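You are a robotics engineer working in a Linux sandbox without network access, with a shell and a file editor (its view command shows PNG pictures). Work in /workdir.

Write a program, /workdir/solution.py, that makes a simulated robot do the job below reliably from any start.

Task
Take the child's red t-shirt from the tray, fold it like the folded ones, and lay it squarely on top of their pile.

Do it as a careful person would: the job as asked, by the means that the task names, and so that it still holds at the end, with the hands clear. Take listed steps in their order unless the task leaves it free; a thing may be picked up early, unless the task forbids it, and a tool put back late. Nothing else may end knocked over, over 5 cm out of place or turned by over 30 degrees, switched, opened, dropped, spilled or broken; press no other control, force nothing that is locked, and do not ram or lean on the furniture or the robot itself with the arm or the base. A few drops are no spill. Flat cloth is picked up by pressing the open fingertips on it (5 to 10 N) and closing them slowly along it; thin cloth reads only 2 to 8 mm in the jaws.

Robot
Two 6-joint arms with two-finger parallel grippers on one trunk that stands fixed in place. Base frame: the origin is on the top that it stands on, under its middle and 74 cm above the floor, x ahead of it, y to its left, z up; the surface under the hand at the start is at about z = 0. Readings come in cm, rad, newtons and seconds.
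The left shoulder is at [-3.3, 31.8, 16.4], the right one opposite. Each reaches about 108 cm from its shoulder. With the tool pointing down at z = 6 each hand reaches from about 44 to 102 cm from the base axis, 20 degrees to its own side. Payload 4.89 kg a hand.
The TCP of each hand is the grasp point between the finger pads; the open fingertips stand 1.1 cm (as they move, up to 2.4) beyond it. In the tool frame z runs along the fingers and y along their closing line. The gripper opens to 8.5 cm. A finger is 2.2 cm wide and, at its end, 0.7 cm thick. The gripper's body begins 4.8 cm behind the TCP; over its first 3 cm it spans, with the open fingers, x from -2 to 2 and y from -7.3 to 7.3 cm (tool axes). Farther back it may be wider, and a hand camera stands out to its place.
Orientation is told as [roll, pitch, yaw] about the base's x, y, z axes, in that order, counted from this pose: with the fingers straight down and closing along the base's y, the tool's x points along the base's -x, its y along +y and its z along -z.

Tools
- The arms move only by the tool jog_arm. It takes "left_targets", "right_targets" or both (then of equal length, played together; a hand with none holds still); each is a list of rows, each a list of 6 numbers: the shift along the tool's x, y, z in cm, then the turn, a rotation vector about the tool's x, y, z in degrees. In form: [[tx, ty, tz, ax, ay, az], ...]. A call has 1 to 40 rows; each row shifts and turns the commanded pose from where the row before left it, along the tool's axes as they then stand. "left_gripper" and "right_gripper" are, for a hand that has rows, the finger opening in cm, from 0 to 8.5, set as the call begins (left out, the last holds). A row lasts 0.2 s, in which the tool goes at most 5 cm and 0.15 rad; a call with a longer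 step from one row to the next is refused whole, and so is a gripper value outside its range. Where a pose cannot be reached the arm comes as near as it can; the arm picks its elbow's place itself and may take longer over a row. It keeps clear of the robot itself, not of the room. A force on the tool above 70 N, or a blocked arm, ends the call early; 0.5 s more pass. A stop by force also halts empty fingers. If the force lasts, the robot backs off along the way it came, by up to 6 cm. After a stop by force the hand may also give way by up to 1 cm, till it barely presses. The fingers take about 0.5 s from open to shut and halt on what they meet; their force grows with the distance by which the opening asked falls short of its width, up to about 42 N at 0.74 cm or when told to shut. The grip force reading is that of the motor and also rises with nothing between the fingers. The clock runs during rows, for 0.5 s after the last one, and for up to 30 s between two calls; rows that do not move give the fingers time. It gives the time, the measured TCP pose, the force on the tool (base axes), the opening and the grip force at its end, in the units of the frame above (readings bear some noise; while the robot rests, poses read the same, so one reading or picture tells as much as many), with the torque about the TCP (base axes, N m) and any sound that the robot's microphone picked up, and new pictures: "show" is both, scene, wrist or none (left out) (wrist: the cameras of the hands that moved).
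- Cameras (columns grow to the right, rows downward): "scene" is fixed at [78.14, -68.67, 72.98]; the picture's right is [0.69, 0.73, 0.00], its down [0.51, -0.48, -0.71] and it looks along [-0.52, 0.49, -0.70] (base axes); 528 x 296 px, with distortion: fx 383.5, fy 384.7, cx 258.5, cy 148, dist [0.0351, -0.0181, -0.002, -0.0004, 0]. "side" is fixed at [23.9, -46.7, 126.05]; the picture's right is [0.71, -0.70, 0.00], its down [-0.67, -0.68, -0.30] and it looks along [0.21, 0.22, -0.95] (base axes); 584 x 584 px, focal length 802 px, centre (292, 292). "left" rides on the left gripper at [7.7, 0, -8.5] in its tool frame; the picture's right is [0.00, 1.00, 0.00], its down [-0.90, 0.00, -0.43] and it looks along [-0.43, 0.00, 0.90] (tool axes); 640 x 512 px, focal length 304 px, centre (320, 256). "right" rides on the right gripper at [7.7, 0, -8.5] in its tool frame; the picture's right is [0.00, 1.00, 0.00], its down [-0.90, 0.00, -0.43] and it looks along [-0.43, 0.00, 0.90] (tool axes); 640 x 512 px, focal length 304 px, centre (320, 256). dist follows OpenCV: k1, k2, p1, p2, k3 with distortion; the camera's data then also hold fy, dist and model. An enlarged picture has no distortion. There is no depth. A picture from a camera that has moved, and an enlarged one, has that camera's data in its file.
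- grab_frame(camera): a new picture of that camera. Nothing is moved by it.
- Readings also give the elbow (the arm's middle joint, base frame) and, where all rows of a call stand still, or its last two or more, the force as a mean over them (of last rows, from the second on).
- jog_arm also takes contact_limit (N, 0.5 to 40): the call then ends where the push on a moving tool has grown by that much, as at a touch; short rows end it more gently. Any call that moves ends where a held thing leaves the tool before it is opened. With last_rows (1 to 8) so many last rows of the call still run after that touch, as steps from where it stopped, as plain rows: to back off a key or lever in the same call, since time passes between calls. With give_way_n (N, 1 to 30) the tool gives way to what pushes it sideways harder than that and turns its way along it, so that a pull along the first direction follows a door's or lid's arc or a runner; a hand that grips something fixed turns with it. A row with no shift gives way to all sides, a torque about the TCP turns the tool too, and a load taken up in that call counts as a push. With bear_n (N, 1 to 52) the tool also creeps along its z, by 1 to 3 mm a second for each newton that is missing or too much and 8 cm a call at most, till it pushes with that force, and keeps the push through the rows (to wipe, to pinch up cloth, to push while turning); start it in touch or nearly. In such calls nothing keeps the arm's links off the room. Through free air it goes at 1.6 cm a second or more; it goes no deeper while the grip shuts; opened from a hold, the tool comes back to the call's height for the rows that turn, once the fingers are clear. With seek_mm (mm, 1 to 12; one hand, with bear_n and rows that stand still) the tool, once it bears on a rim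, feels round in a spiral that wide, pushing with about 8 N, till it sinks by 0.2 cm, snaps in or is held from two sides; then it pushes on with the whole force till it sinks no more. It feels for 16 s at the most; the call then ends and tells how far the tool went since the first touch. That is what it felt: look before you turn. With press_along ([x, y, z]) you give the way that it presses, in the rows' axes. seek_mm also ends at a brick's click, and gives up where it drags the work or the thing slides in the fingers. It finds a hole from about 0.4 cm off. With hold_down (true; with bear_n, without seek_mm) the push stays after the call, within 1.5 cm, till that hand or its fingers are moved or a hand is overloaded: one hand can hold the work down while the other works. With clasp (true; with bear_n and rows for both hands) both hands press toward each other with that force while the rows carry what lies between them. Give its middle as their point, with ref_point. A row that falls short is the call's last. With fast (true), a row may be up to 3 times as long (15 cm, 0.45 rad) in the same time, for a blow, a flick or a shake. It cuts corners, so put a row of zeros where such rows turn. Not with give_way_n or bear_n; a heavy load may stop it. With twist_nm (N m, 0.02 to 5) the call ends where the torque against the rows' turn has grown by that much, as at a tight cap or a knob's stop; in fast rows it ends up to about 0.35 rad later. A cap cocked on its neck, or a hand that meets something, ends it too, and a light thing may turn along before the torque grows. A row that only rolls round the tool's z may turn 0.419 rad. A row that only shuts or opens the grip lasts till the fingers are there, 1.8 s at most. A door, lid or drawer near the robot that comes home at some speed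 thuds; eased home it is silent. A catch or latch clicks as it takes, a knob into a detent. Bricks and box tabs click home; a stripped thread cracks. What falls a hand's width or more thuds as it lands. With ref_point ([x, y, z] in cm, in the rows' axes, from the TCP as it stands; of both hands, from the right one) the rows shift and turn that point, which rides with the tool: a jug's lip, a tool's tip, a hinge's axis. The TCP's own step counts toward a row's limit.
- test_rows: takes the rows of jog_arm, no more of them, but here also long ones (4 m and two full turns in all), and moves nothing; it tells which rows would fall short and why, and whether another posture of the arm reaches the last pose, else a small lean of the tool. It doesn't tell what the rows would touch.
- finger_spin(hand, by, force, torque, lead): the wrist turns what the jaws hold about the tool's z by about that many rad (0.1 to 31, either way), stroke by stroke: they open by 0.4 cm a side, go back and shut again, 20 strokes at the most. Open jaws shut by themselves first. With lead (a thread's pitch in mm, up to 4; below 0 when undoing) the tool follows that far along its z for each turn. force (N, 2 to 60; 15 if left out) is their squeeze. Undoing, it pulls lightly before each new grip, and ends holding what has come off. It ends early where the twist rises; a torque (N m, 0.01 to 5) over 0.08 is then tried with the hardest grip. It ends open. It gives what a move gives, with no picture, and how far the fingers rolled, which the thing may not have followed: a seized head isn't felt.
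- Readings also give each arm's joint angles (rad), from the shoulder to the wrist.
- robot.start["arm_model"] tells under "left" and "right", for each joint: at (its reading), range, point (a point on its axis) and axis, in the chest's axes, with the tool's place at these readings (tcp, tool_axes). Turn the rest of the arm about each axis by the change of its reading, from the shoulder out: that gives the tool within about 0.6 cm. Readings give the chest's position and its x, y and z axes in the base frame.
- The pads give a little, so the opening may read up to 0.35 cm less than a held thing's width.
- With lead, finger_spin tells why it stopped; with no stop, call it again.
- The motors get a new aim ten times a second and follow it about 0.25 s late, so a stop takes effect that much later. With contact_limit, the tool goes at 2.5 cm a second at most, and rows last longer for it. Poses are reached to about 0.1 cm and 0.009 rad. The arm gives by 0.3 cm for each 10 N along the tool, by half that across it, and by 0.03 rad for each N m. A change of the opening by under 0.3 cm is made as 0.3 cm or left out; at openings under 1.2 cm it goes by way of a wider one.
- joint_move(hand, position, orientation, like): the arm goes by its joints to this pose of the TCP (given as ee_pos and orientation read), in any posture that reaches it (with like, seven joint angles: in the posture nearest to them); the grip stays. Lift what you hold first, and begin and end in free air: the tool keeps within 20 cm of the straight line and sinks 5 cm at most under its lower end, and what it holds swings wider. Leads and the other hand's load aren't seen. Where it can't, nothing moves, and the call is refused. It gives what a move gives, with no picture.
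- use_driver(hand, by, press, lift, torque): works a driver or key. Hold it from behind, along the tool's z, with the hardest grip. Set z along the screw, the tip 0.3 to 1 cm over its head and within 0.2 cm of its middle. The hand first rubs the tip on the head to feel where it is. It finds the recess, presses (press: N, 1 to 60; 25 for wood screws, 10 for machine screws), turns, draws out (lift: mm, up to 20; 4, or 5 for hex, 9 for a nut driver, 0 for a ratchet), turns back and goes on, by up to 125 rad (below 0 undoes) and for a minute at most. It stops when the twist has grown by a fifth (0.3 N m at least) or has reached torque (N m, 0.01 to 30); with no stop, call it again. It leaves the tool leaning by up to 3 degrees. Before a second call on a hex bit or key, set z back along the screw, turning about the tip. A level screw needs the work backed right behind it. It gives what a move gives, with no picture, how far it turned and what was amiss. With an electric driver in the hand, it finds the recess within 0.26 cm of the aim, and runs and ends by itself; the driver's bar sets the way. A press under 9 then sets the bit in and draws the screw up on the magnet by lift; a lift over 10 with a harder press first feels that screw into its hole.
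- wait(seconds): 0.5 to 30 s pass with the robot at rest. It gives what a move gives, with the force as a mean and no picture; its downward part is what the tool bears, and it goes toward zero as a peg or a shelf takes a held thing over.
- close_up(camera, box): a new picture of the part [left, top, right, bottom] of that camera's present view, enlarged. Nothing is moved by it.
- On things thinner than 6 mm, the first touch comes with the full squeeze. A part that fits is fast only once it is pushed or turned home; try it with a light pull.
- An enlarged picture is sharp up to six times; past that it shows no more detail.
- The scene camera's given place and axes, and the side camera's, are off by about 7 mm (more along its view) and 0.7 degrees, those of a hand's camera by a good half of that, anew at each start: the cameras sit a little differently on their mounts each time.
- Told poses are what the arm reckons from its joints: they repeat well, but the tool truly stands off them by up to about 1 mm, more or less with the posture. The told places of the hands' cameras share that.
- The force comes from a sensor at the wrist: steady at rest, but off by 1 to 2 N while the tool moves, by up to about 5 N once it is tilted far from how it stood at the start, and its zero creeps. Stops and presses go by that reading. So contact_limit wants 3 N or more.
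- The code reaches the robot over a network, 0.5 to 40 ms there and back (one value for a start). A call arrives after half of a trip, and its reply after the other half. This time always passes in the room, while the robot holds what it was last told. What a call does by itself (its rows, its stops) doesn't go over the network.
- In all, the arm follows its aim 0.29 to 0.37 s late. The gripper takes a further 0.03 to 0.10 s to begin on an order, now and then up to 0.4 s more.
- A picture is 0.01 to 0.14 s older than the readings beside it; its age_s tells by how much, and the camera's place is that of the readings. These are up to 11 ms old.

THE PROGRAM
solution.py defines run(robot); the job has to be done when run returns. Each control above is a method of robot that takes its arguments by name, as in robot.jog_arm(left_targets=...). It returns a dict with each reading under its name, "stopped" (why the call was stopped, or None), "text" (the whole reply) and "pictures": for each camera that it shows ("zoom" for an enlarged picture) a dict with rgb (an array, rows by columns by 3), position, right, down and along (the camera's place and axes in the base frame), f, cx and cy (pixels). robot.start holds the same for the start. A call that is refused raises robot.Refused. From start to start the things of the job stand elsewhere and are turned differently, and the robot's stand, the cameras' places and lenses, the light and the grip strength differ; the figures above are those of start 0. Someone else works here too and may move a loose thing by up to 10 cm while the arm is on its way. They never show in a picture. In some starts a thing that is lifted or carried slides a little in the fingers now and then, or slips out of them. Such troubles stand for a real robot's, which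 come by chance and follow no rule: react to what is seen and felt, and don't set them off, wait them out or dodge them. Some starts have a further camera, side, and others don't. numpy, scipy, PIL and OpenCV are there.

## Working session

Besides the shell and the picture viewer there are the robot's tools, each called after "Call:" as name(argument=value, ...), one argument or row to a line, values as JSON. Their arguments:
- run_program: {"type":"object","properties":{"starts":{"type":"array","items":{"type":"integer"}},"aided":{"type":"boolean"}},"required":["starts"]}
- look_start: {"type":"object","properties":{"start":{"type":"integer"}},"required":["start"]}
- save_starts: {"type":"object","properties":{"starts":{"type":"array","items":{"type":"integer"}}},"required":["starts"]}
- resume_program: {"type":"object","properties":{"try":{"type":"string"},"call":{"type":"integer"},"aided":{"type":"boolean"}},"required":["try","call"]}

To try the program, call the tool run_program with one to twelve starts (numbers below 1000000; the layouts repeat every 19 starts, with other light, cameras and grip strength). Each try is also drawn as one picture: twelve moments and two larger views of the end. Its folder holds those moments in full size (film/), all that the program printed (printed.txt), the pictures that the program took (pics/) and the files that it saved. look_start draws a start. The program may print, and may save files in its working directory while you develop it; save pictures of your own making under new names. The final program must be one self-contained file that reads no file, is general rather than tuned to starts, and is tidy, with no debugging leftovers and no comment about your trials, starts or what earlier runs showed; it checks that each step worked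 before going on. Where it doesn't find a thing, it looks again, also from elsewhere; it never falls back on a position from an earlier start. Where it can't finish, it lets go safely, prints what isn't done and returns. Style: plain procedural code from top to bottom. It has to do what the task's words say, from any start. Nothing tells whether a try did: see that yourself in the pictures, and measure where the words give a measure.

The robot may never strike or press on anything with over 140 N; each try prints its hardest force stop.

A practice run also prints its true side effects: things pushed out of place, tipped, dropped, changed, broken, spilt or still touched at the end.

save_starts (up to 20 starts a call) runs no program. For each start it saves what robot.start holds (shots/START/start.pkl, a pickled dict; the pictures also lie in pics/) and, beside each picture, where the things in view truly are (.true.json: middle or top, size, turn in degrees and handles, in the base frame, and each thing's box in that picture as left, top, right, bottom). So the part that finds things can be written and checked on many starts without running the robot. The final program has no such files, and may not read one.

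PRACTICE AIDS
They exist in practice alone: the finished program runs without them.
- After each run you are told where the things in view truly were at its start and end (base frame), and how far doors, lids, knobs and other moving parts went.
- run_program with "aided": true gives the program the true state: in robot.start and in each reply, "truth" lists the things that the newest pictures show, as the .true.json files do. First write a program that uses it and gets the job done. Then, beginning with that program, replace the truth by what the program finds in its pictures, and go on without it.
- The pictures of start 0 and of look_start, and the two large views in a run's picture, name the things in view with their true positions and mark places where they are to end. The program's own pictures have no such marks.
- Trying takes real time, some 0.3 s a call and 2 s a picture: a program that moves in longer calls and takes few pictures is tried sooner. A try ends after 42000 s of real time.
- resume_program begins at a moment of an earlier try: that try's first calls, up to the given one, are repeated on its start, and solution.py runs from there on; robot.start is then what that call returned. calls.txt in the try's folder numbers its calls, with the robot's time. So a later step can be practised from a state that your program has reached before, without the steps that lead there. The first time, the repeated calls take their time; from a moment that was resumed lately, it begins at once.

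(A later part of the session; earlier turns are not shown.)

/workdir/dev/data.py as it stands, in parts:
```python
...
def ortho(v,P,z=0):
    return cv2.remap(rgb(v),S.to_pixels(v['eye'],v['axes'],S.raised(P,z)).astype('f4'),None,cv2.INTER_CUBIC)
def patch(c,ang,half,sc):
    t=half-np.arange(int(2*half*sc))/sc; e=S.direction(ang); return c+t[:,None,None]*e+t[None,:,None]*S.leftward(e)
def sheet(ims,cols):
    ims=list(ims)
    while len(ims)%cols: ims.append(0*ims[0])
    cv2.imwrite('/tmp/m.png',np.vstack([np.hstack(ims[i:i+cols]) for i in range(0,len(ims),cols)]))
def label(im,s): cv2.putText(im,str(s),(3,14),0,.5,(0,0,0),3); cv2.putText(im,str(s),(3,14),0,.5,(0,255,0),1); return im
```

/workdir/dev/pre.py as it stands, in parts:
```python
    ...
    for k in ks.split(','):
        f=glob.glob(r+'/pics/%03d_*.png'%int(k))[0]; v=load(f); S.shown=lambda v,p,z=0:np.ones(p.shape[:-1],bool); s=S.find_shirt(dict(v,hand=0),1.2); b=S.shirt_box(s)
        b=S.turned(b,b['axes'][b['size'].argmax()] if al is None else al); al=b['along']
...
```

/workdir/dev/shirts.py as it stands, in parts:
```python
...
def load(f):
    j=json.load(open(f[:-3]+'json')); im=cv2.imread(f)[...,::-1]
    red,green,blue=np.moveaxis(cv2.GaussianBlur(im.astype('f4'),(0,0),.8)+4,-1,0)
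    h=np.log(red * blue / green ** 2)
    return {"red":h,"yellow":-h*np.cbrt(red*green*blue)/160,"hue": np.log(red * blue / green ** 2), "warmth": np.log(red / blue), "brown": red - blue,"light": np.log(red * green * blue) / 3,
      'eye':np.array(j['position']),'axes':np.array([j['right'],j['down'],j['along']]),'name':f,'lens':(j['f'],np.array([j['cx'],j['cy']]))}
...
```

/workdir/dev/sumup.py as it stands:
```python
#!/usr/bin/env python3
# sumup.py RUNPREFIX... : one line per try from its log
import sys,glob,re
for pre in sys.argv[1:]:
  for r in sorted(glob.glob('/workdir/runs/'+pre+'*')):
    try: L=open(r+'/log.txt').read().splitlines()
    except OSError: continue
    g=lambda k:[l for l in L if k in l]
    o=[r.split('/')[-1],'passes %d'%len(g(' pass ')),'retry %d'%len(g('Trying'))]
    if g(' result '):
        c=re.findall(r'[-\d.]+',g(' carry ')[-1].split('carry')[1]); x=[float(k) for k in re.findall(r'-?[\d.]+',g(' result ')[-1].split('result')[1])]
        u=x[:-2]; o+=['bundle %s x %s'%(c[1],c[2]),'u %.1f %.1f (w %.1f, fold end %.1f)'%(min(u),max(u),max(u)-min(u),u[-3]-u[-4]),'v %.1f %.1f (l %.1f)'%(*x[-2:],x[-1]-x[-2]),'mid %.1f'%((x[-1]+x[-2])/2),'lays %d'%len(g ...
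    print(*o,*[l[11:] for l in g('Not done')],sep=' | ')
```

```bash
cd /workdir; python dev/sumup.py 038; for s in 613 626; do echo == $s; grep -v "option\|folding\|apart\|neck\| board " runs/038_start$s/log.txt | cut -c1-190 | head -90; done; ls runs/038_start613/pics | head -3
```

```text
038_start609 | passes 2 | retry 0 | bundle 21.2 x 17. | u -9.2 9.8 (w 19.0, fold end 17.1) | v -12.3 10.6 (l 22.9) | mid -0.9 | lays 1
038_start613 | passes 12 | retry 12 | bundle 21.8 x 18.5 | u -10.1 12.0 (w 22.1, fold end 18.8) | v -10.7 12.0 (l 22.7) | mid 0.7 | lays 1 |  Not done: folding the shirt and laying it on the pile, because neither hand has a way for the next fold.
038_start614 | passes 3 | retry 0 | bundle 22.6 x 17. | u -9.3 10.3 (w 19.6, fold end 16.4) | v -11.3 10.8 (l 22.1) | mid -0.2 | lays 1
038_start621 | passes 3 | retry 0 | bundle 23.3 x 17. | u -8.6 9.6 (w 18.2, fold end 17.3) | v -12.1 10.9 (l 23.0) | mid -0.6 | lays 1
038_start623 | passes 2 | retry 0 | bundle 22.8 x 18. | u -9.6 9.6 (w 19.2, fold end 18.5) | v -11.9 10.9 (l 22.8) | mid -0.5 | lays 1
038_start626 | passes 10 | retry 12 | Not done: spreading the shirt, folding it and laying it on the pile, because the hands have no way to spread the shirt from where it lies.
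== 613
 13.7   24    calibrate left [0.1 0. ] 0.96
 30.9   50    calibrate right [ 0.2 -0.3] 0.95
 43.9   74    pile (array([21.1, 15.6]), array([22.55, 18.9 ]), np.float64(67.0))
 48.0  817    planned 142.7
 48.0  817 pass sleeves 1 [[57.4, -26.2], [76.3, -31.2]] sleeves 1 [ 46. -24.] -60 area 273.25
 88.9  872    hover left 118 [0.3 0.3 0.4]
101.4 1069    pinch [('left', 0.4, [57.4, -26.2, 3.0], 1), ('right', 0.44, [76.9, -31.5, 3.1], 15)]
123.2 1386    planned 98.6
123.2 1386 pass hem 1 [[23.0, -10.1], [48.1, 1.7]] hem 1 [54.  4.] 45 area 939.875
139.5 1408    hover left 96 [0.3 0.3 0.6]
147.6 1460    pinch [('left', 0.27, [23.0, -10.1, 2.6], 0), ('right', 0.36, [48.1, 1.7, 2.6], 0)]
163.0 1608    flat? [44.6 33. ] [4.9 4.6] [-1.7 -2.1] 1.4 1433.375
163.0 1609 fold [25. -5.] [ 32.3 -12.4] ['left'] 1.0
177.0 1637    hover left 110 [0.1 0.1 0.3]
187.2 1757    pinch [('left', 0.44, [25.0, -5.0, 2.7], 0)]
194.4 1815    sides 1 sleeve 9.0 -14.8/8.9 -21.1/10.7 -21.6/10.0 -16.3/9.7 -16.2/11.2 -16.2/13.0 -16.0/14.9 v 0.6 43.9
194.4 1816 fold [43.  12.6] [48.5  7. ] ['left'] 1.2
200.7 1825    hover left 94 [0.2 0.2 0.3]
206.8 1869    pinch [('left', 0.27, [43.0, 12.6, 2.7], 0)]
214.2 1920    sides 1 hem 9.5 -14.2/8.3 -21.2/10.6 -21.4/9.9 -16.2/10.0 -15.8/10.0 -15.5/9.5 -14.9/8.6 v 0.3 44.4
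214.2 1921 fold [ 44.6 -26.3] [ 34.  -15.3] ['left'] 1.0
220.7 1930    hover left 115 [0.1 0.2 0.4]
227.7 1982    pinch [('left', 0.4, [44.7, -26.3, 2.7], 0)]
235.5 2044    sides -1 sleeve 8.4 -7.5/8.3 -7.8/10.8 -7.9/9.8 -8.4/9.9 -11.1/10.0 -13.9/9.6 -14.9/8.8 v 0.3 43.6
235.5 2044 fold [61.2 -6.6] [55.   0.8] ['left'] 1.2
238.2 2050    hover left 94 [0.2 0.2 0.3]
244.3 2086    pinch [('left', 0.27, [61.2, -6.6, 2.6], 0)]
251.8 2131    sides -1 hem 9.2 -7.3/8.2 -7.8/10.8 -7.9/10.0 -8.7/9.9 -9.1/9.8 -8.8/9.0 -8.5/7.9 v 0.2 43.8
251.8 2133    collar 6.3 28.7
264.3 2147    hover left 92 [0.1 0.2 0.3]
272.5 2210    pinch [('left', 0.23, [21.1, -18.9, 2.7], 0), ('right', 0.27, [30.4, -28.3, 2.9], 15)]
283.6 2307    box 21.8 18.5 -5.9/9.2 -7.9/9.1 -9.5/9.5 -10.5/9.7 -10.9/9.8 -8.9/9.7 -8.5/9.2 v -11.3 11.3
283.6 2307    neat? [22.6 20.8] 0.841
287.6 2313    pile (array([21.1, 15.6]), array([22.55, 18.4 ]), np.float64(67.0))
287.6 2318 carry 42.6 [21.8 18.5]
296.3 2328    hover left 91 [0.1 0.4 0.6]
308.6 2500    pinch [('left', 0.71, [36.3, -1.3, 3.3], 0), ('right', 0.67, [47.2, -11.5, 3.2], 0)]
336.4 2797    result -6.6/11.4 -8.7/12.0 -10.0/11.5 -10.1/10.8 -8.8/10.3 -8.9/9.9 -6.3/9.2 v -10.7 12.0
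336.4 2797    box 21.8 20.0 -8.1/9.8 -10.0/10.4 -10.7/10.2 -11.2/9.8 -9.9/9.6 -9.2/9.5 -9.3/9.1 v -11.3 10.6
336.4 2797    neat? [22.  21.6] 0.87
336.4 2797 Starting over, because the folded shirt is not shaped like the others.
349.0 2923    planned 98.4
349.0 2923 pass sleeves 1 [[7.6, 12.0], [33.3, 21.4]] sleeves -1 [ 18. -32.] -160 area 513.875
385.6 2960    hover left 76 [2.2 2.4 2.7]
385.6 2961    hover right 84 [1.9 2.1 2.4]
385.6 2961 Trying again, because the shirt is not where it was.
390.4 3067    planned 98.4
390.4 3067 pass sleeves 1 [[6.5, 11.2], [32.5, 20.6]] sleeves -1 [ 18. -32.] -160 area 536.375
423.4 3128    hover left 82 [1.5 1.6 1.9]
423.4 3129    hover right 73 [2.2 2.4 2.9]
431.5 3243    pinch [('left', 0.57, [32.6, 20.6, 7.7], 0), ('right', 0.0, [7.2, 11.4, 3.3], 15)]
431.5 3243 Trying again, because the pinch missed the cloth.
437.8 3424    planned 97.1
437.8 3424 pass sleeves 1 [[9.0, 14.0], [32.9, 21.9]] sleeves -1 [ 18. -32.] -160 area 519.25
470.7 3471    hover left 80 [1.9 3.  3.4]
470.7 3472    hover right 89 [1.2 1.8 2. ]
470.7 3472 Trying again, because the shirt is not where it was.
475.5 3609    planned 90.0
475.5 3609 pass sleeves 0 [[7.0, 13.9], [31.2, 19.2]] sleeves -1 [ 18. -32.] -160 area 539.875
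524.2 3676    hover left 79 [2.4 3.4 3.7]
524.2 3677    hover right 105 [0.8 0.9 1. ]
532.6 3801    STOP stopped in row 1 (left hand): the held thing left the tool; the commanded pose is now the measured one
532.6 3801    pinch [('left', 0.0, [7.0, 13.9, 3.2], 0), ('right', 0.76, [31.2, 19.4, 8.0], 1)]
532.6 3801 Trying again, because the pinch missed the cloth.
538.6 3935    planned 88.5
538.6 3935 pass sleeves 0 [[11.4, 10.1], [32.5, 21.5]] sleeves -1 [ 18. -32.] -160 area 535.3125
588.7 4000    hover left 86 [2.7 2.8 3.1]
588.7 4001    hover right 96 [0.4 1.5 1.9]
588.7 4001 Trying again, because the shirt is not where it was.
593.6 4128    planned 94.5
593.6 4128 pass sleeves 0 [[23.3, 5.4], [18.1, 26.9]] sleeves -1 [ 18. -32.] -160 area 513.375
629.5 4166    hover left 83 [0.3 0.7 2. ]
642.0 4320    pinch [('left', 0.4, [18.5, 26.2, 8.2], 15), ('right', 0.44, [23.3, 5.4, 7.7], 0)]
646.5 4389    STOP stopped in row 5 (left hand): the held thing left the tool; the commanded pose is now the measured one
646.5 4389 Trying again, because the cloth slipped from the fingers.
659.7 4663    planned 88.8
659.7 4663 pass sleeves 0 [[30.7, -3.0], [16.9, 7.5]] sleeves -1 [ 18. -32.] -160 area 308.8125
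695.7 4714    hover left 110 [0.9 1.6 2.6]
695.7 4714    hover right 119 [0.1 0.2 0.4]
708.2 4990    pinch [('left', 0.4, [17.0, 7.5, 8.4], 1), ('right', 0.4, [30.7, -3.0, 2.7], 1)]
727.2 5268 Trying again, because the hands have no way to spread the shirt from where it lies.
751.7 5327 Trying again, because the hands have no way to spread the shirt from where it lies.
778.5 5389 Trying again, because the hands have no way to spread the shirt from where it lies.
802.6 5601 Trying again, because the hands have no way to spread the shirt from where it lies.
836.6 5739 Trying again, because the hands have no way to spread the shirt from where it lies.
870.7 5899    planned 114.1
870.7 5899 pass sleeves 0 [[24.8, -51.8], [12.7, -20.5]] sleeves -1 [ 22. -44.] -165 area 619.0625
911.5 5955    hover left 114 [0.1 0.1 0.3]
920.6 6055    pinch [('left', 0.8, [12.7, -20.5, 2.8], 0), ('right', 0.36, [25.1, -52.3, 2.7], 15)]
958.4 6314    planned 82.6
== 626
 13.8   22    calibrate left [0.4 0.5] 0.96
 30.9   41    calibrate right [ 0.4 -0.3] 0.91
 43.6   58    pile (array([16.2, 21. ]), array([22.55, 18.65]), np.float64(43.0))
 46.5  718    planned 218.5
 46.5  718 pass sleeves 1 [[50.5, -16.2], [68.2, -24.8]] sleeves -1 [ 16. -36.] -160 area 280.4375
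 86.8  772    hover left 104 [0.4 0.5 1.3]
 99.3  956    pinch [('left', 0.45, [68.2, -24.8, 3.0], 0), ('right', 0.4, [50.0, -15.8, 3.0], 16)]
135.8 1403    planned 162.8
135.8 1403 pass hem 1 [[33.5, -16.3], [42.2, -41.5]] hem 1 [ 36. -42.] -60 area 948.0625
143.3 1413    hover left 101 [0.1 0.1 0.1]
155.5 1515    pinch [('left', 0.4, [33.6, -16.4, 2.6], 0), ('right', 0.45, [42.3, -41.4, 2.7], 0)]
179.0 1741    flat? [44.4 33. ] [3.9 4.5] [-3.1 -3.2] 1.3 1403.875
179.0 1742 fold [38.6 -8.5] [ 22.4 -18.7] ['left'] 1.0
187.3 1758    hover left 95 [0.1 0.4 0.9]
192.9 1803    pinch [('left', 0.25, [38.6, -8.5, 2.8], 1)]
203.1 1885    sides 1 sleeve 8.9 -15.5/8.8 -20.6/8.9 -18.8/8.6 -16.3/8.5 -16.3/8.6 -16.3/11.5 -15.7/11.6 v -0.2 44.2
203.1 1885 fold [ 44.8 -32.5] [ 41.2 -37.3] ['left'] 4.1
205.7 1891    hover left 106 [0.1 0.2 0.2]
211.8 1934    pinch [('left', 0.25, [44.8, -32.6, 2.7], 0)]
219.0 1985    sides 1 hem 9.4 -15.9/8.6 -20.8/8.8 -18.9/8.7 -16.4/8.6 -16.4/8.8 -16.4/8.8 -15.7/9.0 v -0.2 44.3
219.0 1985 fold [  5.5 -27. ] [ 23.6 -15.9] ['left'] 11.0
224.1 1993    hover left 104 [0.  0.2 0.5]
229.7 2030    pinch [('left', 0.33, [5.6, -27.0, 2.8], 0)]
238.2 2092    sides -1 sleeve 8.8 -8.0/8.5 -7.9/8.7 -8.0/8.6 -10.0/8.6 -14.0/9.1 -16.3/8.8 -2.7/8.8 v -0.1 44.5
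238.2 2093 Trying again, because neither hand has a way for the next fold.
242.3 2099    sides -1 hem 9.4 -8.0/8.5 -7.9/8.8 -8.0/8.6 -10.0/8.6 -14.0/9.1 -16.3/8.8 -3.0/8.8 v -0.1 44.5
242.3 2099 Trying again, because neither hand has a way for the next fold.
244.9 2104    sides -1 hem 9.4 -8.0/8.5 -7.9/8.9 -8.0/8.6 -10.0/8.6 -14.0/9.1 -16.3/8.8 -2.7/8.8 v -0.1 44.5
244.9 2104 Trying again, because neither hand has a way for the next fold.
247.1 2109    sides -1 hem 9.4 -8.0/8.5 -7.9/8.8 -8.0/8.6 -10.0/8.8 -14.0/9.1 -16.3/8.8 -3.0/8.8 v -0.1 44.5
247.1 2109 Trying again, because neither hand has a way for the next fold.
249.4 2113    sides -1 hem 9.4 -8.0/8.5 -7.9/8.8 -8.0/8.6 -10.0/8.6 -14.0/9.1 -16.3/8.8 -2.7/8.8 v -0.1 44.5
249.4 2113 Starting over, because a hem would not stay folded in.
261.9 2223    planned 186.7
261.9 2223 pass sleeves 1 [[11.9, -10.6], [42.8, -38.9]] sleeves -1 [ 16. -36.] -160 area 781.375
299.6 2267    hover left 98 [0.2 0.2 0.4]
311.9 2411    pinch [('left', 0.45, [42.9, -38.9, 2.8], 0), ('right', 0.45, [12.5, -11.0, 2.9], 15)]
345.4 2772    planned 776.2
345.4 2772 pass hem 1 [[23.9, -16.1], [28.6, -51.1]] hem 1 [38.  2.] 50 area 567.375
362.9 2899    hover left 105 [0.2 0.2 0.5]
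370.5 2963    pinch [('left', 0.35, [24.0, -16.1, 2.8], 0), ('right', 0.25, [29.3, -51.1, 2.9], 15)]
389.2 3183    planned 191.3
389.2 3183 pass sleeves 1 [[25.1, 10.1], [40.1, -17.6]] sleeves 1 [ 14. -32.] -120 area 780.8125
416.0 3234    hover left 115 [0.2 0.2 0.4]
427.3 3405    pinch [('left', 0.47, [25.2, 10.2, 2.7], 1), ('right', 0.0, [40.1, -17.6, 2.8], 0)]
427.3 3405 Trying again, because the pinch missed the cloth.
437.5 3541    planned 178.8
437.5 3541 pass sleeves 1 [[12.7, -6.6], [49.3, -9.0]] sleeves -1 [ 20. -44.] -160 area 793.375
478.0 3590    hover left 102 [0.2 0.3 2.6]
489.4 3723    pinch [('left', 0.0, [49.4, -9.0, 2.8], 0), ('right', 0.4, [12.7, -6.6, 2.7], 0)]
489.4 3723 Trying again, because the pinch missed the cloth.
496.0 3789    planned 191.4
496.0 3789 pass sleeves 1 [[24.5, 8.3], [39.0, -17.5]] sleeves 1 [ 14. -32.] -120 area 772.5
523.7 3826    hover left 118 [0.2 0.3 0.5]
532.1 3909    pinch [('left', 0.45, [24.5, 8.4, 2.8], 0), ('right', 0.47, [39.1, -17.4, 2.8], 0)]
575.2 4176 Trying again, because the hands have no way to spread the shirt from where it lies.
587.3 4197 Trying again, because the hands have no way to spread the shirt from where it lies.
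598.5 4216    planned 556.9
598.5 4216 pass hem 1 [[6.3, -14.9], [25.1, -20.6]] hem 1 [ 34. -36.] -50 area 654.0
610.7 4228    hover left 89 [0.2 0.3 0.4]
623.4 4348    pinch [('left', 0.65, [6.7, -14.5, 3.0], 15), ('right', 0.4, [25.2, -20.5, 2.6], 0)]
644.5 4705 Trying again, because the hands have no way to spread the shirt from where it lies.
679.5 4907 Trying again, because the hands have no way to spread the shirt from where it lies.
711.9 5107 Trying again, because the hands have no way to spread the shirt from where it lies.
744.1 5346 Trying again, because the hands have no way to spread the shirt from where it lies.
776.3 5504    planned 202.5
776.3 5504 pass sleeves 0 [[23.4, -40.5], [31.6, -10.1]] sleeves -1 [ 20. -44.] -160 area 779.5
812.0 5554    hover left 111 [0.2 0.3 0.4]
824.9 5691    pinch [('left', 0.4, [31.6, -10.2, 2.7], 0), ('right', 0.53, [24.0, -39.5, 2.8], 29)]
847.9 5976    planned 169.7
847.9 5976 pass hem 1 [[37.6, -30.0], [49.0, -46.3]] hem 1 [ 36. -42.] -60 area 910.0625
856.6 5994    hover left 88 [0.3 0.4 0.6]
869.0 6137    pinch [('left', 0.35, [37.6, -30.1, 2.6], 0), ('right', 0.33, [48.9, -46.2, 2.6], 0)]
889.0 6336    flat? [45.1 29.5] [4.  0.1] [-4.2 -2.4] 2.4 1196.4375
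889.0 6345 Traceback (most recent call last):
  File "solution.py", line 1647, in run
    fold_and_stack(shirt)
    ~~~~~~~~~~~~~~^^^^^^^
  File "solution.py", line 1619, in fold_and_stack
    shirt, body = spread_shirt(shirt)
                  ~~~~~~~~~~~~^^^^^^^
  File "solution.py", line 1439, in spread_shirt
    shirt, site = make_pass(shirt, kind, grips, side)
                  ~~~~~~~~~^^^^^^^^^^^^^^^^^^^^^^^^^^
  File "solution.py", line 1394, in make_pass
    ways, site = plan_pass(kind, grips, span, side)
                 ~~~~~~~~~^^^^^^^^^^^^^^^^^^^^^^^^^
  File "solution.py", line 1009, in plan_pass
    raise Setback("the hands have no way to spread the shirt from where it lies")
<run_path>.Setback: the hands have no way to spread the shirt from where it lies
000_left.json
000_left.png
000_right.json
```

```bash
cd /workdir; for s in 613 626; do ls runs/038_start$s/keep/*.jpg | head -24 | sed 's/.*keep.//; s/.jpg//' | tr '\n' ' '; echo; done; grep "option\|folding" runs/038_start613/log.txt | head -90 | cut -c1-120; tail -32 runs/038_start613/log.txt | cut -c1-150 | head -18; cat dev/show.py
```

```text
004_left 007_left 012_right 015_right 017_right 020_left 022_left 025_right 030_left 051_right 055_left 068_left 073_left 084_left 088_left 098_left 100_left 110_left 113_left 123_left 126_left 138_right 140_left 144_left 
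004_left 007_left 012_right 015_right 017_right 020_left 022_left 025_right 030_left 054_right 056_right 060_left 074_right 076_right 081_left 091_left 093_left 103_left 106_left 116_left 120_left 123_left 126_left 129_left 
 48.0  104       folding [  1.1   1.1   1.1   1.1 180.   31.2]
 48.0  119       folding [ 1.1 11.3  3.5 16.   9.7 48.5]
 48.0  147       folding [  1.1   1.1   1.1   1.1 180.   41.7]
 48.0  162       folding [ 1.1  1.7  3.6 37.5 23.1 50.1]
 48.0  189       folding [  2.3   3.5   1.1   1.1 180.   43.2]
 48.0  203       folding [ 1.1 19.8  3.4 12.5  7.2 59.8]
 48.0  218       folding [ 1.9 41.4  1.6  7.3 24.  42.3]
 48.0  259       folding [  1.1   1.5   5.  180.   43.3  47.3]
 48.0  276       folding [ 13.    2.9   1.1   1.1 180.   30.2]
 48.0  295       folding [ 1.1  1.1  1.1  1.1  7.8 31.1]
 48.0  323       folding [  1.1   2.    1.1   1.1 180.   40.5]
 48.0  340       folding [10.   3.  30.7  1.1 22.1 36.7]
 48.0  356       folding [43.2  6.1  2.7  1.8  0.9 17.2]
 48.0  370       folding [ 36.1   3.8   3.5   1.1 180.   14.8]
 48.0  533    option 106.6 sleeves 1 [ 22. -32.] -110 dp inf
 48.0  539    option 109.9 sleeves 1 [ 28. -32.] -105 dp inf
 48.0  546    option 110.5 sleeves 1 [ 18. -34.] -120 dp inf
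 48.0  553    option 113.3 sleeves 1 [ 26. -36.] -115 dp inf
 48.0  558    option 115.8 sleeves -1 [ 22. -44.] -165 dp 120.4
 48.0  566       option 75.1 hem 1 [ 38. -46.] -65 dp 14.9
 48.0  572    option 116.2 sleeves -1 [ 20. -38.] -170 dp 116.1
 48.0  579       option 75.0 hem 1 [ 38. -46.] -65 dp 14.9
 48.0  585    option 116.3 sleeves -1 [ 18. -32.] -160 dp 115.3
 48.0  592       option 74.8 hem 1 [ 38. -46.] -65 dp 14.9
 48.0  598    option 116.4 sleeves -1 [ 20. -38.] -150 dp 122.8
 48.0  604       option 74.9 hem 1 [ 38. -46.] -65 dp 15.9
 48.0  609    option 117.3 sleeves -1 [30. -2.] 140 dp 113.2
 48.0  615       option 74.6 hem 1 [ 38. -46.] -65 dp 14.9
 48.0  621    option 117.3 sleeves -1 [ 18. -40.] -160 dp 123.0
 48.0  628       option 74.9 hem 1 [ 38. -46.] -65 dp 14.9
 48.0  634    option 117.6 sleeves -1 [ 24. -46.] -155 dp 133.8
 48.0  640    option 117.9 sleeves -1 [ 20. -46.] -175 dp 120.5
 48.0  646       option 75.3 hem 1 [ 38. -46.] -65 dp 14.9
 48.0  652    option 118.1 sleeves -1 [ 18. -26.] -165 dp 117.6
 48.0  659       option 74.8 hem 1 [ 38. -46.] -65 dp 14.9
 48.0  664    option 118.4 sleeves -1 [26. -6.] 135 dp 114.4
 48.0  670       option 74.6 hem 1 [ 38. -46.] -65 dp 14.9
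 48.0  674    option 118.9 sleeves -1 [ 18. -40.] 180 dp 121.2
 48.0  680       option 75.0 hem 1 [ 38. -46.] -65 dp 14.9
 48.0  684    option 119.0 sleeves -1 [ 20. -32.] -175 dp 114.5
 48.0  690       option 74.9 hem 1 [ 38. -46.] -65 dp 14.9
 48.0  694    option 119.0 sleeves -1 [28. -6.] 150 dp 116.9
 48.0  699       option 74.7 hem 1 [ 38. -46.] -65 dp 14.9
 48.0  703    option 119.2 sleeves -1 [ 16. -30.] -150 dp 120.3
 48.0  707       option 74.7 hem 1 [ 38. -46.] -65 dp 15.9
 48.0  710    option 119.7 sleeves -1 [32. -2.] 125 dp 115.8
 48.0  713       option 74.5 hem 1 [ 38. -46.] -65 dp 14.9
 48.0  717    option 119.8 sleeves -1 [ 28. -24.] -135 dp 120.4
 48.0  719       option 75.0 hem 1 [ 38. -46.] -65 dp 15.8
 48.0  722    option 119.9 sleeves -1 [ 18. -36.] -130 dp 134.3
 48.0  724    option 120.7 sleeves -1 [ 20. -34.] -120 dp inf
 48.0  727    option 121.1 sleeves -1 [ 18. -40.] -140 dp 125.5
 48.0  729    option 121.2 sleeves -1 [ 22. -44.] -145 dp 135.0
 48.0  731    option 122.3 sleeves -1 [ 24. -52.] -170 dp inf
 48.0  734    option 123.0 sleeves -1 [ 14. -32.] -125 dp inf
 48.0  736    option 124.4 sleeves -1 [ 22. -32.] -110 dp inf
 48.0  739    option 125.5 sleeves 1 [ 40. -28.] -60 dp 22.8
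 48.0  741       option 92.7 hem 1 [ 38. -46.] -65 dp inf
 48.0  744       option 95.6 hem 1 [54.  4.] 45 dp 9.6
 48.0  746    option 126.3 sleeves -1 [ 26. -36.] -115 dp inf
 48.0  749    option 127.2 sleeves 1 [ 46. -24.] -60 dp 15.8
 48.0  752       option 96.1 hem 1 [ 38. -46.] -65 dp inf
 48.0  755       option 98.9 hem 1 [54.  4.] 45 dp 9.6
 48.0  757    option 127.4 sleeves 1 [ 32. -10.] 60 dp 28.2
 48.0  760       option 87.5 hem 1 [ 38. -46.] -65 dp 50.1
 48.0  762       option 96.9 hem 1 [54.  4.] 45 dp inf
 48.0  764       option 106.3 hem -1 [  8. -14.] 155 dp 171.9
 48.0  767    option 127.8 sleeves 1 [ 50. -20.] -50 dp 12.6
 48.0  769       option 103.2 hem -1 [  8. -14.] 155 dp 38.8
 48.0  772       option 108.0 hem -1 [ 10. -12.] 140 dp 29.2
 48.0  775       option 110.8 hem 1 [54.  4.] 45 dp 13.8
 48.0  777    option 128.1 sleeves 1 [ 48. -22.] -40 dp 11.1
 48.0  780       option 103.2 hem -1 [  8. -14.] 155 dp 39.0
 48.0  782       option 107.9 hem -1 [ 10. -12.] 140 dp 29.5
 48.0  784    option 130.1 sleeves 1 [ 44. -26.] -50 dp 14.5
 48.0  787       option 103.5 hem -1 [  8. -14.] 155 dp 38.8
 48.0  789       option 108.3 hem 1 [54.  4.] 45 dp 38.9
 48.0  792       option 108.5 hem -1 [ 10. -12.] 140 dp 29.5
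 48.0  794       option 111.0 hem 1 [ 38. -46.] -65 dp inf
 48.0  796    option 131.8 sleeves 1 [ 50. -20.] -30 dp 9.7
 48.0  798       option 104.0 hem -1 [  8. -14.] 155 dp 39.4
 48.0  801       option 108.9 hem -1 [ 10. -12.] 140 dp 30.1
 48.0  803    option 136.4 sleeves 1 [ 46. -28.] -35 dp 12.3
 48.0  805       option 106.1 hem -1 [  8. -14.] 155 dp 75.2
 48.0  807       option 110.9 hem -1 [ 10. -12.] 140 dp 65.8
 48.0  810       option 137.8 hem 1 [54.  4.] 45 dp 99.6
 48.0  812    option 136.7 sleeves 1 [ 44. -16.] 15 dp 11.9
 48.0  815       option 107.4 hem -1 [  8. -14.] 155 dp 47.6
 48.0  817       option 112.3 hem -1 [ 10. -12.] 140 dp 42.7
123.2 1383    option 92.4 hem 1 [ 38. -46.] -65 dp inf
995.4 6617    planned 79.7
995.4 6617 pass hem 1 [[65.1, -6.8], [47.4, -24.6]] hem 1 [ 38. -46.] -65 area 1319.1875
1008.7 6643    hover left 88 [0.1 0.1 0.2]
1021.9 6794    pinch [('left', 0.23, [65.1, -6.9, 2.6], 0), ('right', 0.44, [47.5, -24.6, 2.6], 0)]
1021.9 6794    apart 25.1 2.3
1054.0 7081    flat? [42.6 29.5] [4.2 2.7] [-1.2 -3.9] 1.4 1230.6875
1054.0 7083    neck [45, 33, 40, 61, 47, 54, 75, 105, 70, 43, 38, 39, 49, 50, 32, 26, 36, 38, 47, 46, 56, 52, 34, 27, 34, 36, 31, 32, 36, 24, 35, 40, 
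1054.0 7084 fold [ 38.  -15.2] [ 23.4 -23.9] ['left'] 4.5
1067.3 7174    hover left 103 [0.2 0.3 0.6]
1073.7 7228    pinch [('left', 0.36, [38.0, -15.3, 2.8], 0)]
1107.2 7499    sides 1 sleeve 8.8 -13.9/9.1 -16.9/9.1 -16.6/8.9 -14.4/8.9 -14.1/10.4 -14.4/14.1 -13.2/15.4 v -0.3 42.8
1107.2 7499 fold [ 48.5 -40.6] [ 40.8 -44.5] ['right'] 3.4
1121.0 7600    hover right 91 [0.1 0.2 0.2]
1126.7 7643    pinch [('right', 0.23, [48.5, -40.6, 2.6], 0)]
1137.3 7744    sides 1 hem 9.3 -14.0/8.3 -16.9/8.4 -16.7/8.5 -14.7/9.2 -14.1/9.7 -13.9/9.1 -12.8/8.6 v 0.1 42.6
1137.3 7744 Trying again, because neither hand has a way for the next fold.
1143.9 7794    sides -1 sleeve 8.7 -14.2/8.3 -16.9/8.5 -16.6/8.5 -14.7/9.2 -14.1/9.7 -13.8/9.1 -13.0/8.6 v 0.3 42.5
1143.9 7794 Traceback (most recent call last):
#!/usr/bin/env python3
# show.py cols px_per_cm half run_dir... : orthophotos of all high looks at the shirt (skips the survey and hover pictures)
import sys; sys.path.insert(0,'/workdir/dev')
from data import *; from shirts import load
cols,sc,half=int(sys.argv[1]),float(sys.argv[2]),float(sys.argv[3]); ims=[]
for r in sys.argv[4:]:
    r,_,sl=r.partition(':'); r=glob.glob('/workdir/runs/'+r.replace('_','_start'))[0]; st=pickle.load(open(r+'/state.pkl','rb')); S.world['table']=st['table']
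    fs=[f for f in sorted(glob.glob(r+'/pics/*.png'),key=lambda f:int(f.split('/')[-1].split('_')[0])) if '/000_' not in f]; got=[]
    for f,m in zip(fs,st['views']):
        v=dict(load(f),**{k:m[k] for k in('hand','q','other_q')})
        if v['eye'][2]<44 or 'zoom' in f: continue
        s=S.find_shirt(v,.5)
        if not s or s['clear'].mean()<.85: continue
        c=(s['outline'].min(0)+s['outline'].max(0))/2
        if S.depth_in(st['tray'],c)>0 or abs(v['axes'][2,2])<.6: continue
        got.append(label(ortho(v,patch(c,0,half,sc),.5),r.split('start')[-1]+' '+f.split('/')[-1][:-4]+' %d,%d'%tuple(c)))
    ims+=eval('got[%s]'%sl.replace('..',':')) if sl else got
sheet(ims,cols)
```

```bash
cd /workdir; cat > dev/top.py <<'E'
#!/usr/bin/env python3
# top.py cols px_per_cm half x y run:call,call... : base-aligned orthophotos (x up, y left) with table, tray, pile outlines
import sys; sys.path.insert(0,'/workdir/dev')
from data import *; from shirts import load
cols,sc,half=int(sys.argv[1]),float(sys.argv[2]),float(sys.argv[3]); c=np.array(sys.argv[4:6],float); ims=[]
for r in sys.argv[6:]:
    r,_,ks=r.partition(':'); r=glob.glob('/workdir/runs/'+r.replace('_','_start',1))[0]
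    for k in ks.split(','):
        f=(glob.glob(r+'/pics/%03d_*.png'%int(k))+glob.glob(r+'/keep/%03d_*.jpg'%int(k)))[0]
        im=ortho(load(f),patch(c,0,half,sc),.5); px=lambda P:((half-(np.array(P)-c))*sc)[...,::-1].astype('i4')
        for p,R in(((6,42),7.6),((6,-42),7.6),((0,0),5.4)): cv2.circle(im,tuple(map(int,px(p))),int(R*sc),(255,255,0))
        ims.append(label(im,r.split('start')[-1]+' '+f.split('/')[-1][:-4]))
sheet(ims,cols)
E
python dev/top.py 4 4.5 52 35 -12 038_613:25,51,68,84 038_626:25,54,76,116
```

```text
(no output)
```

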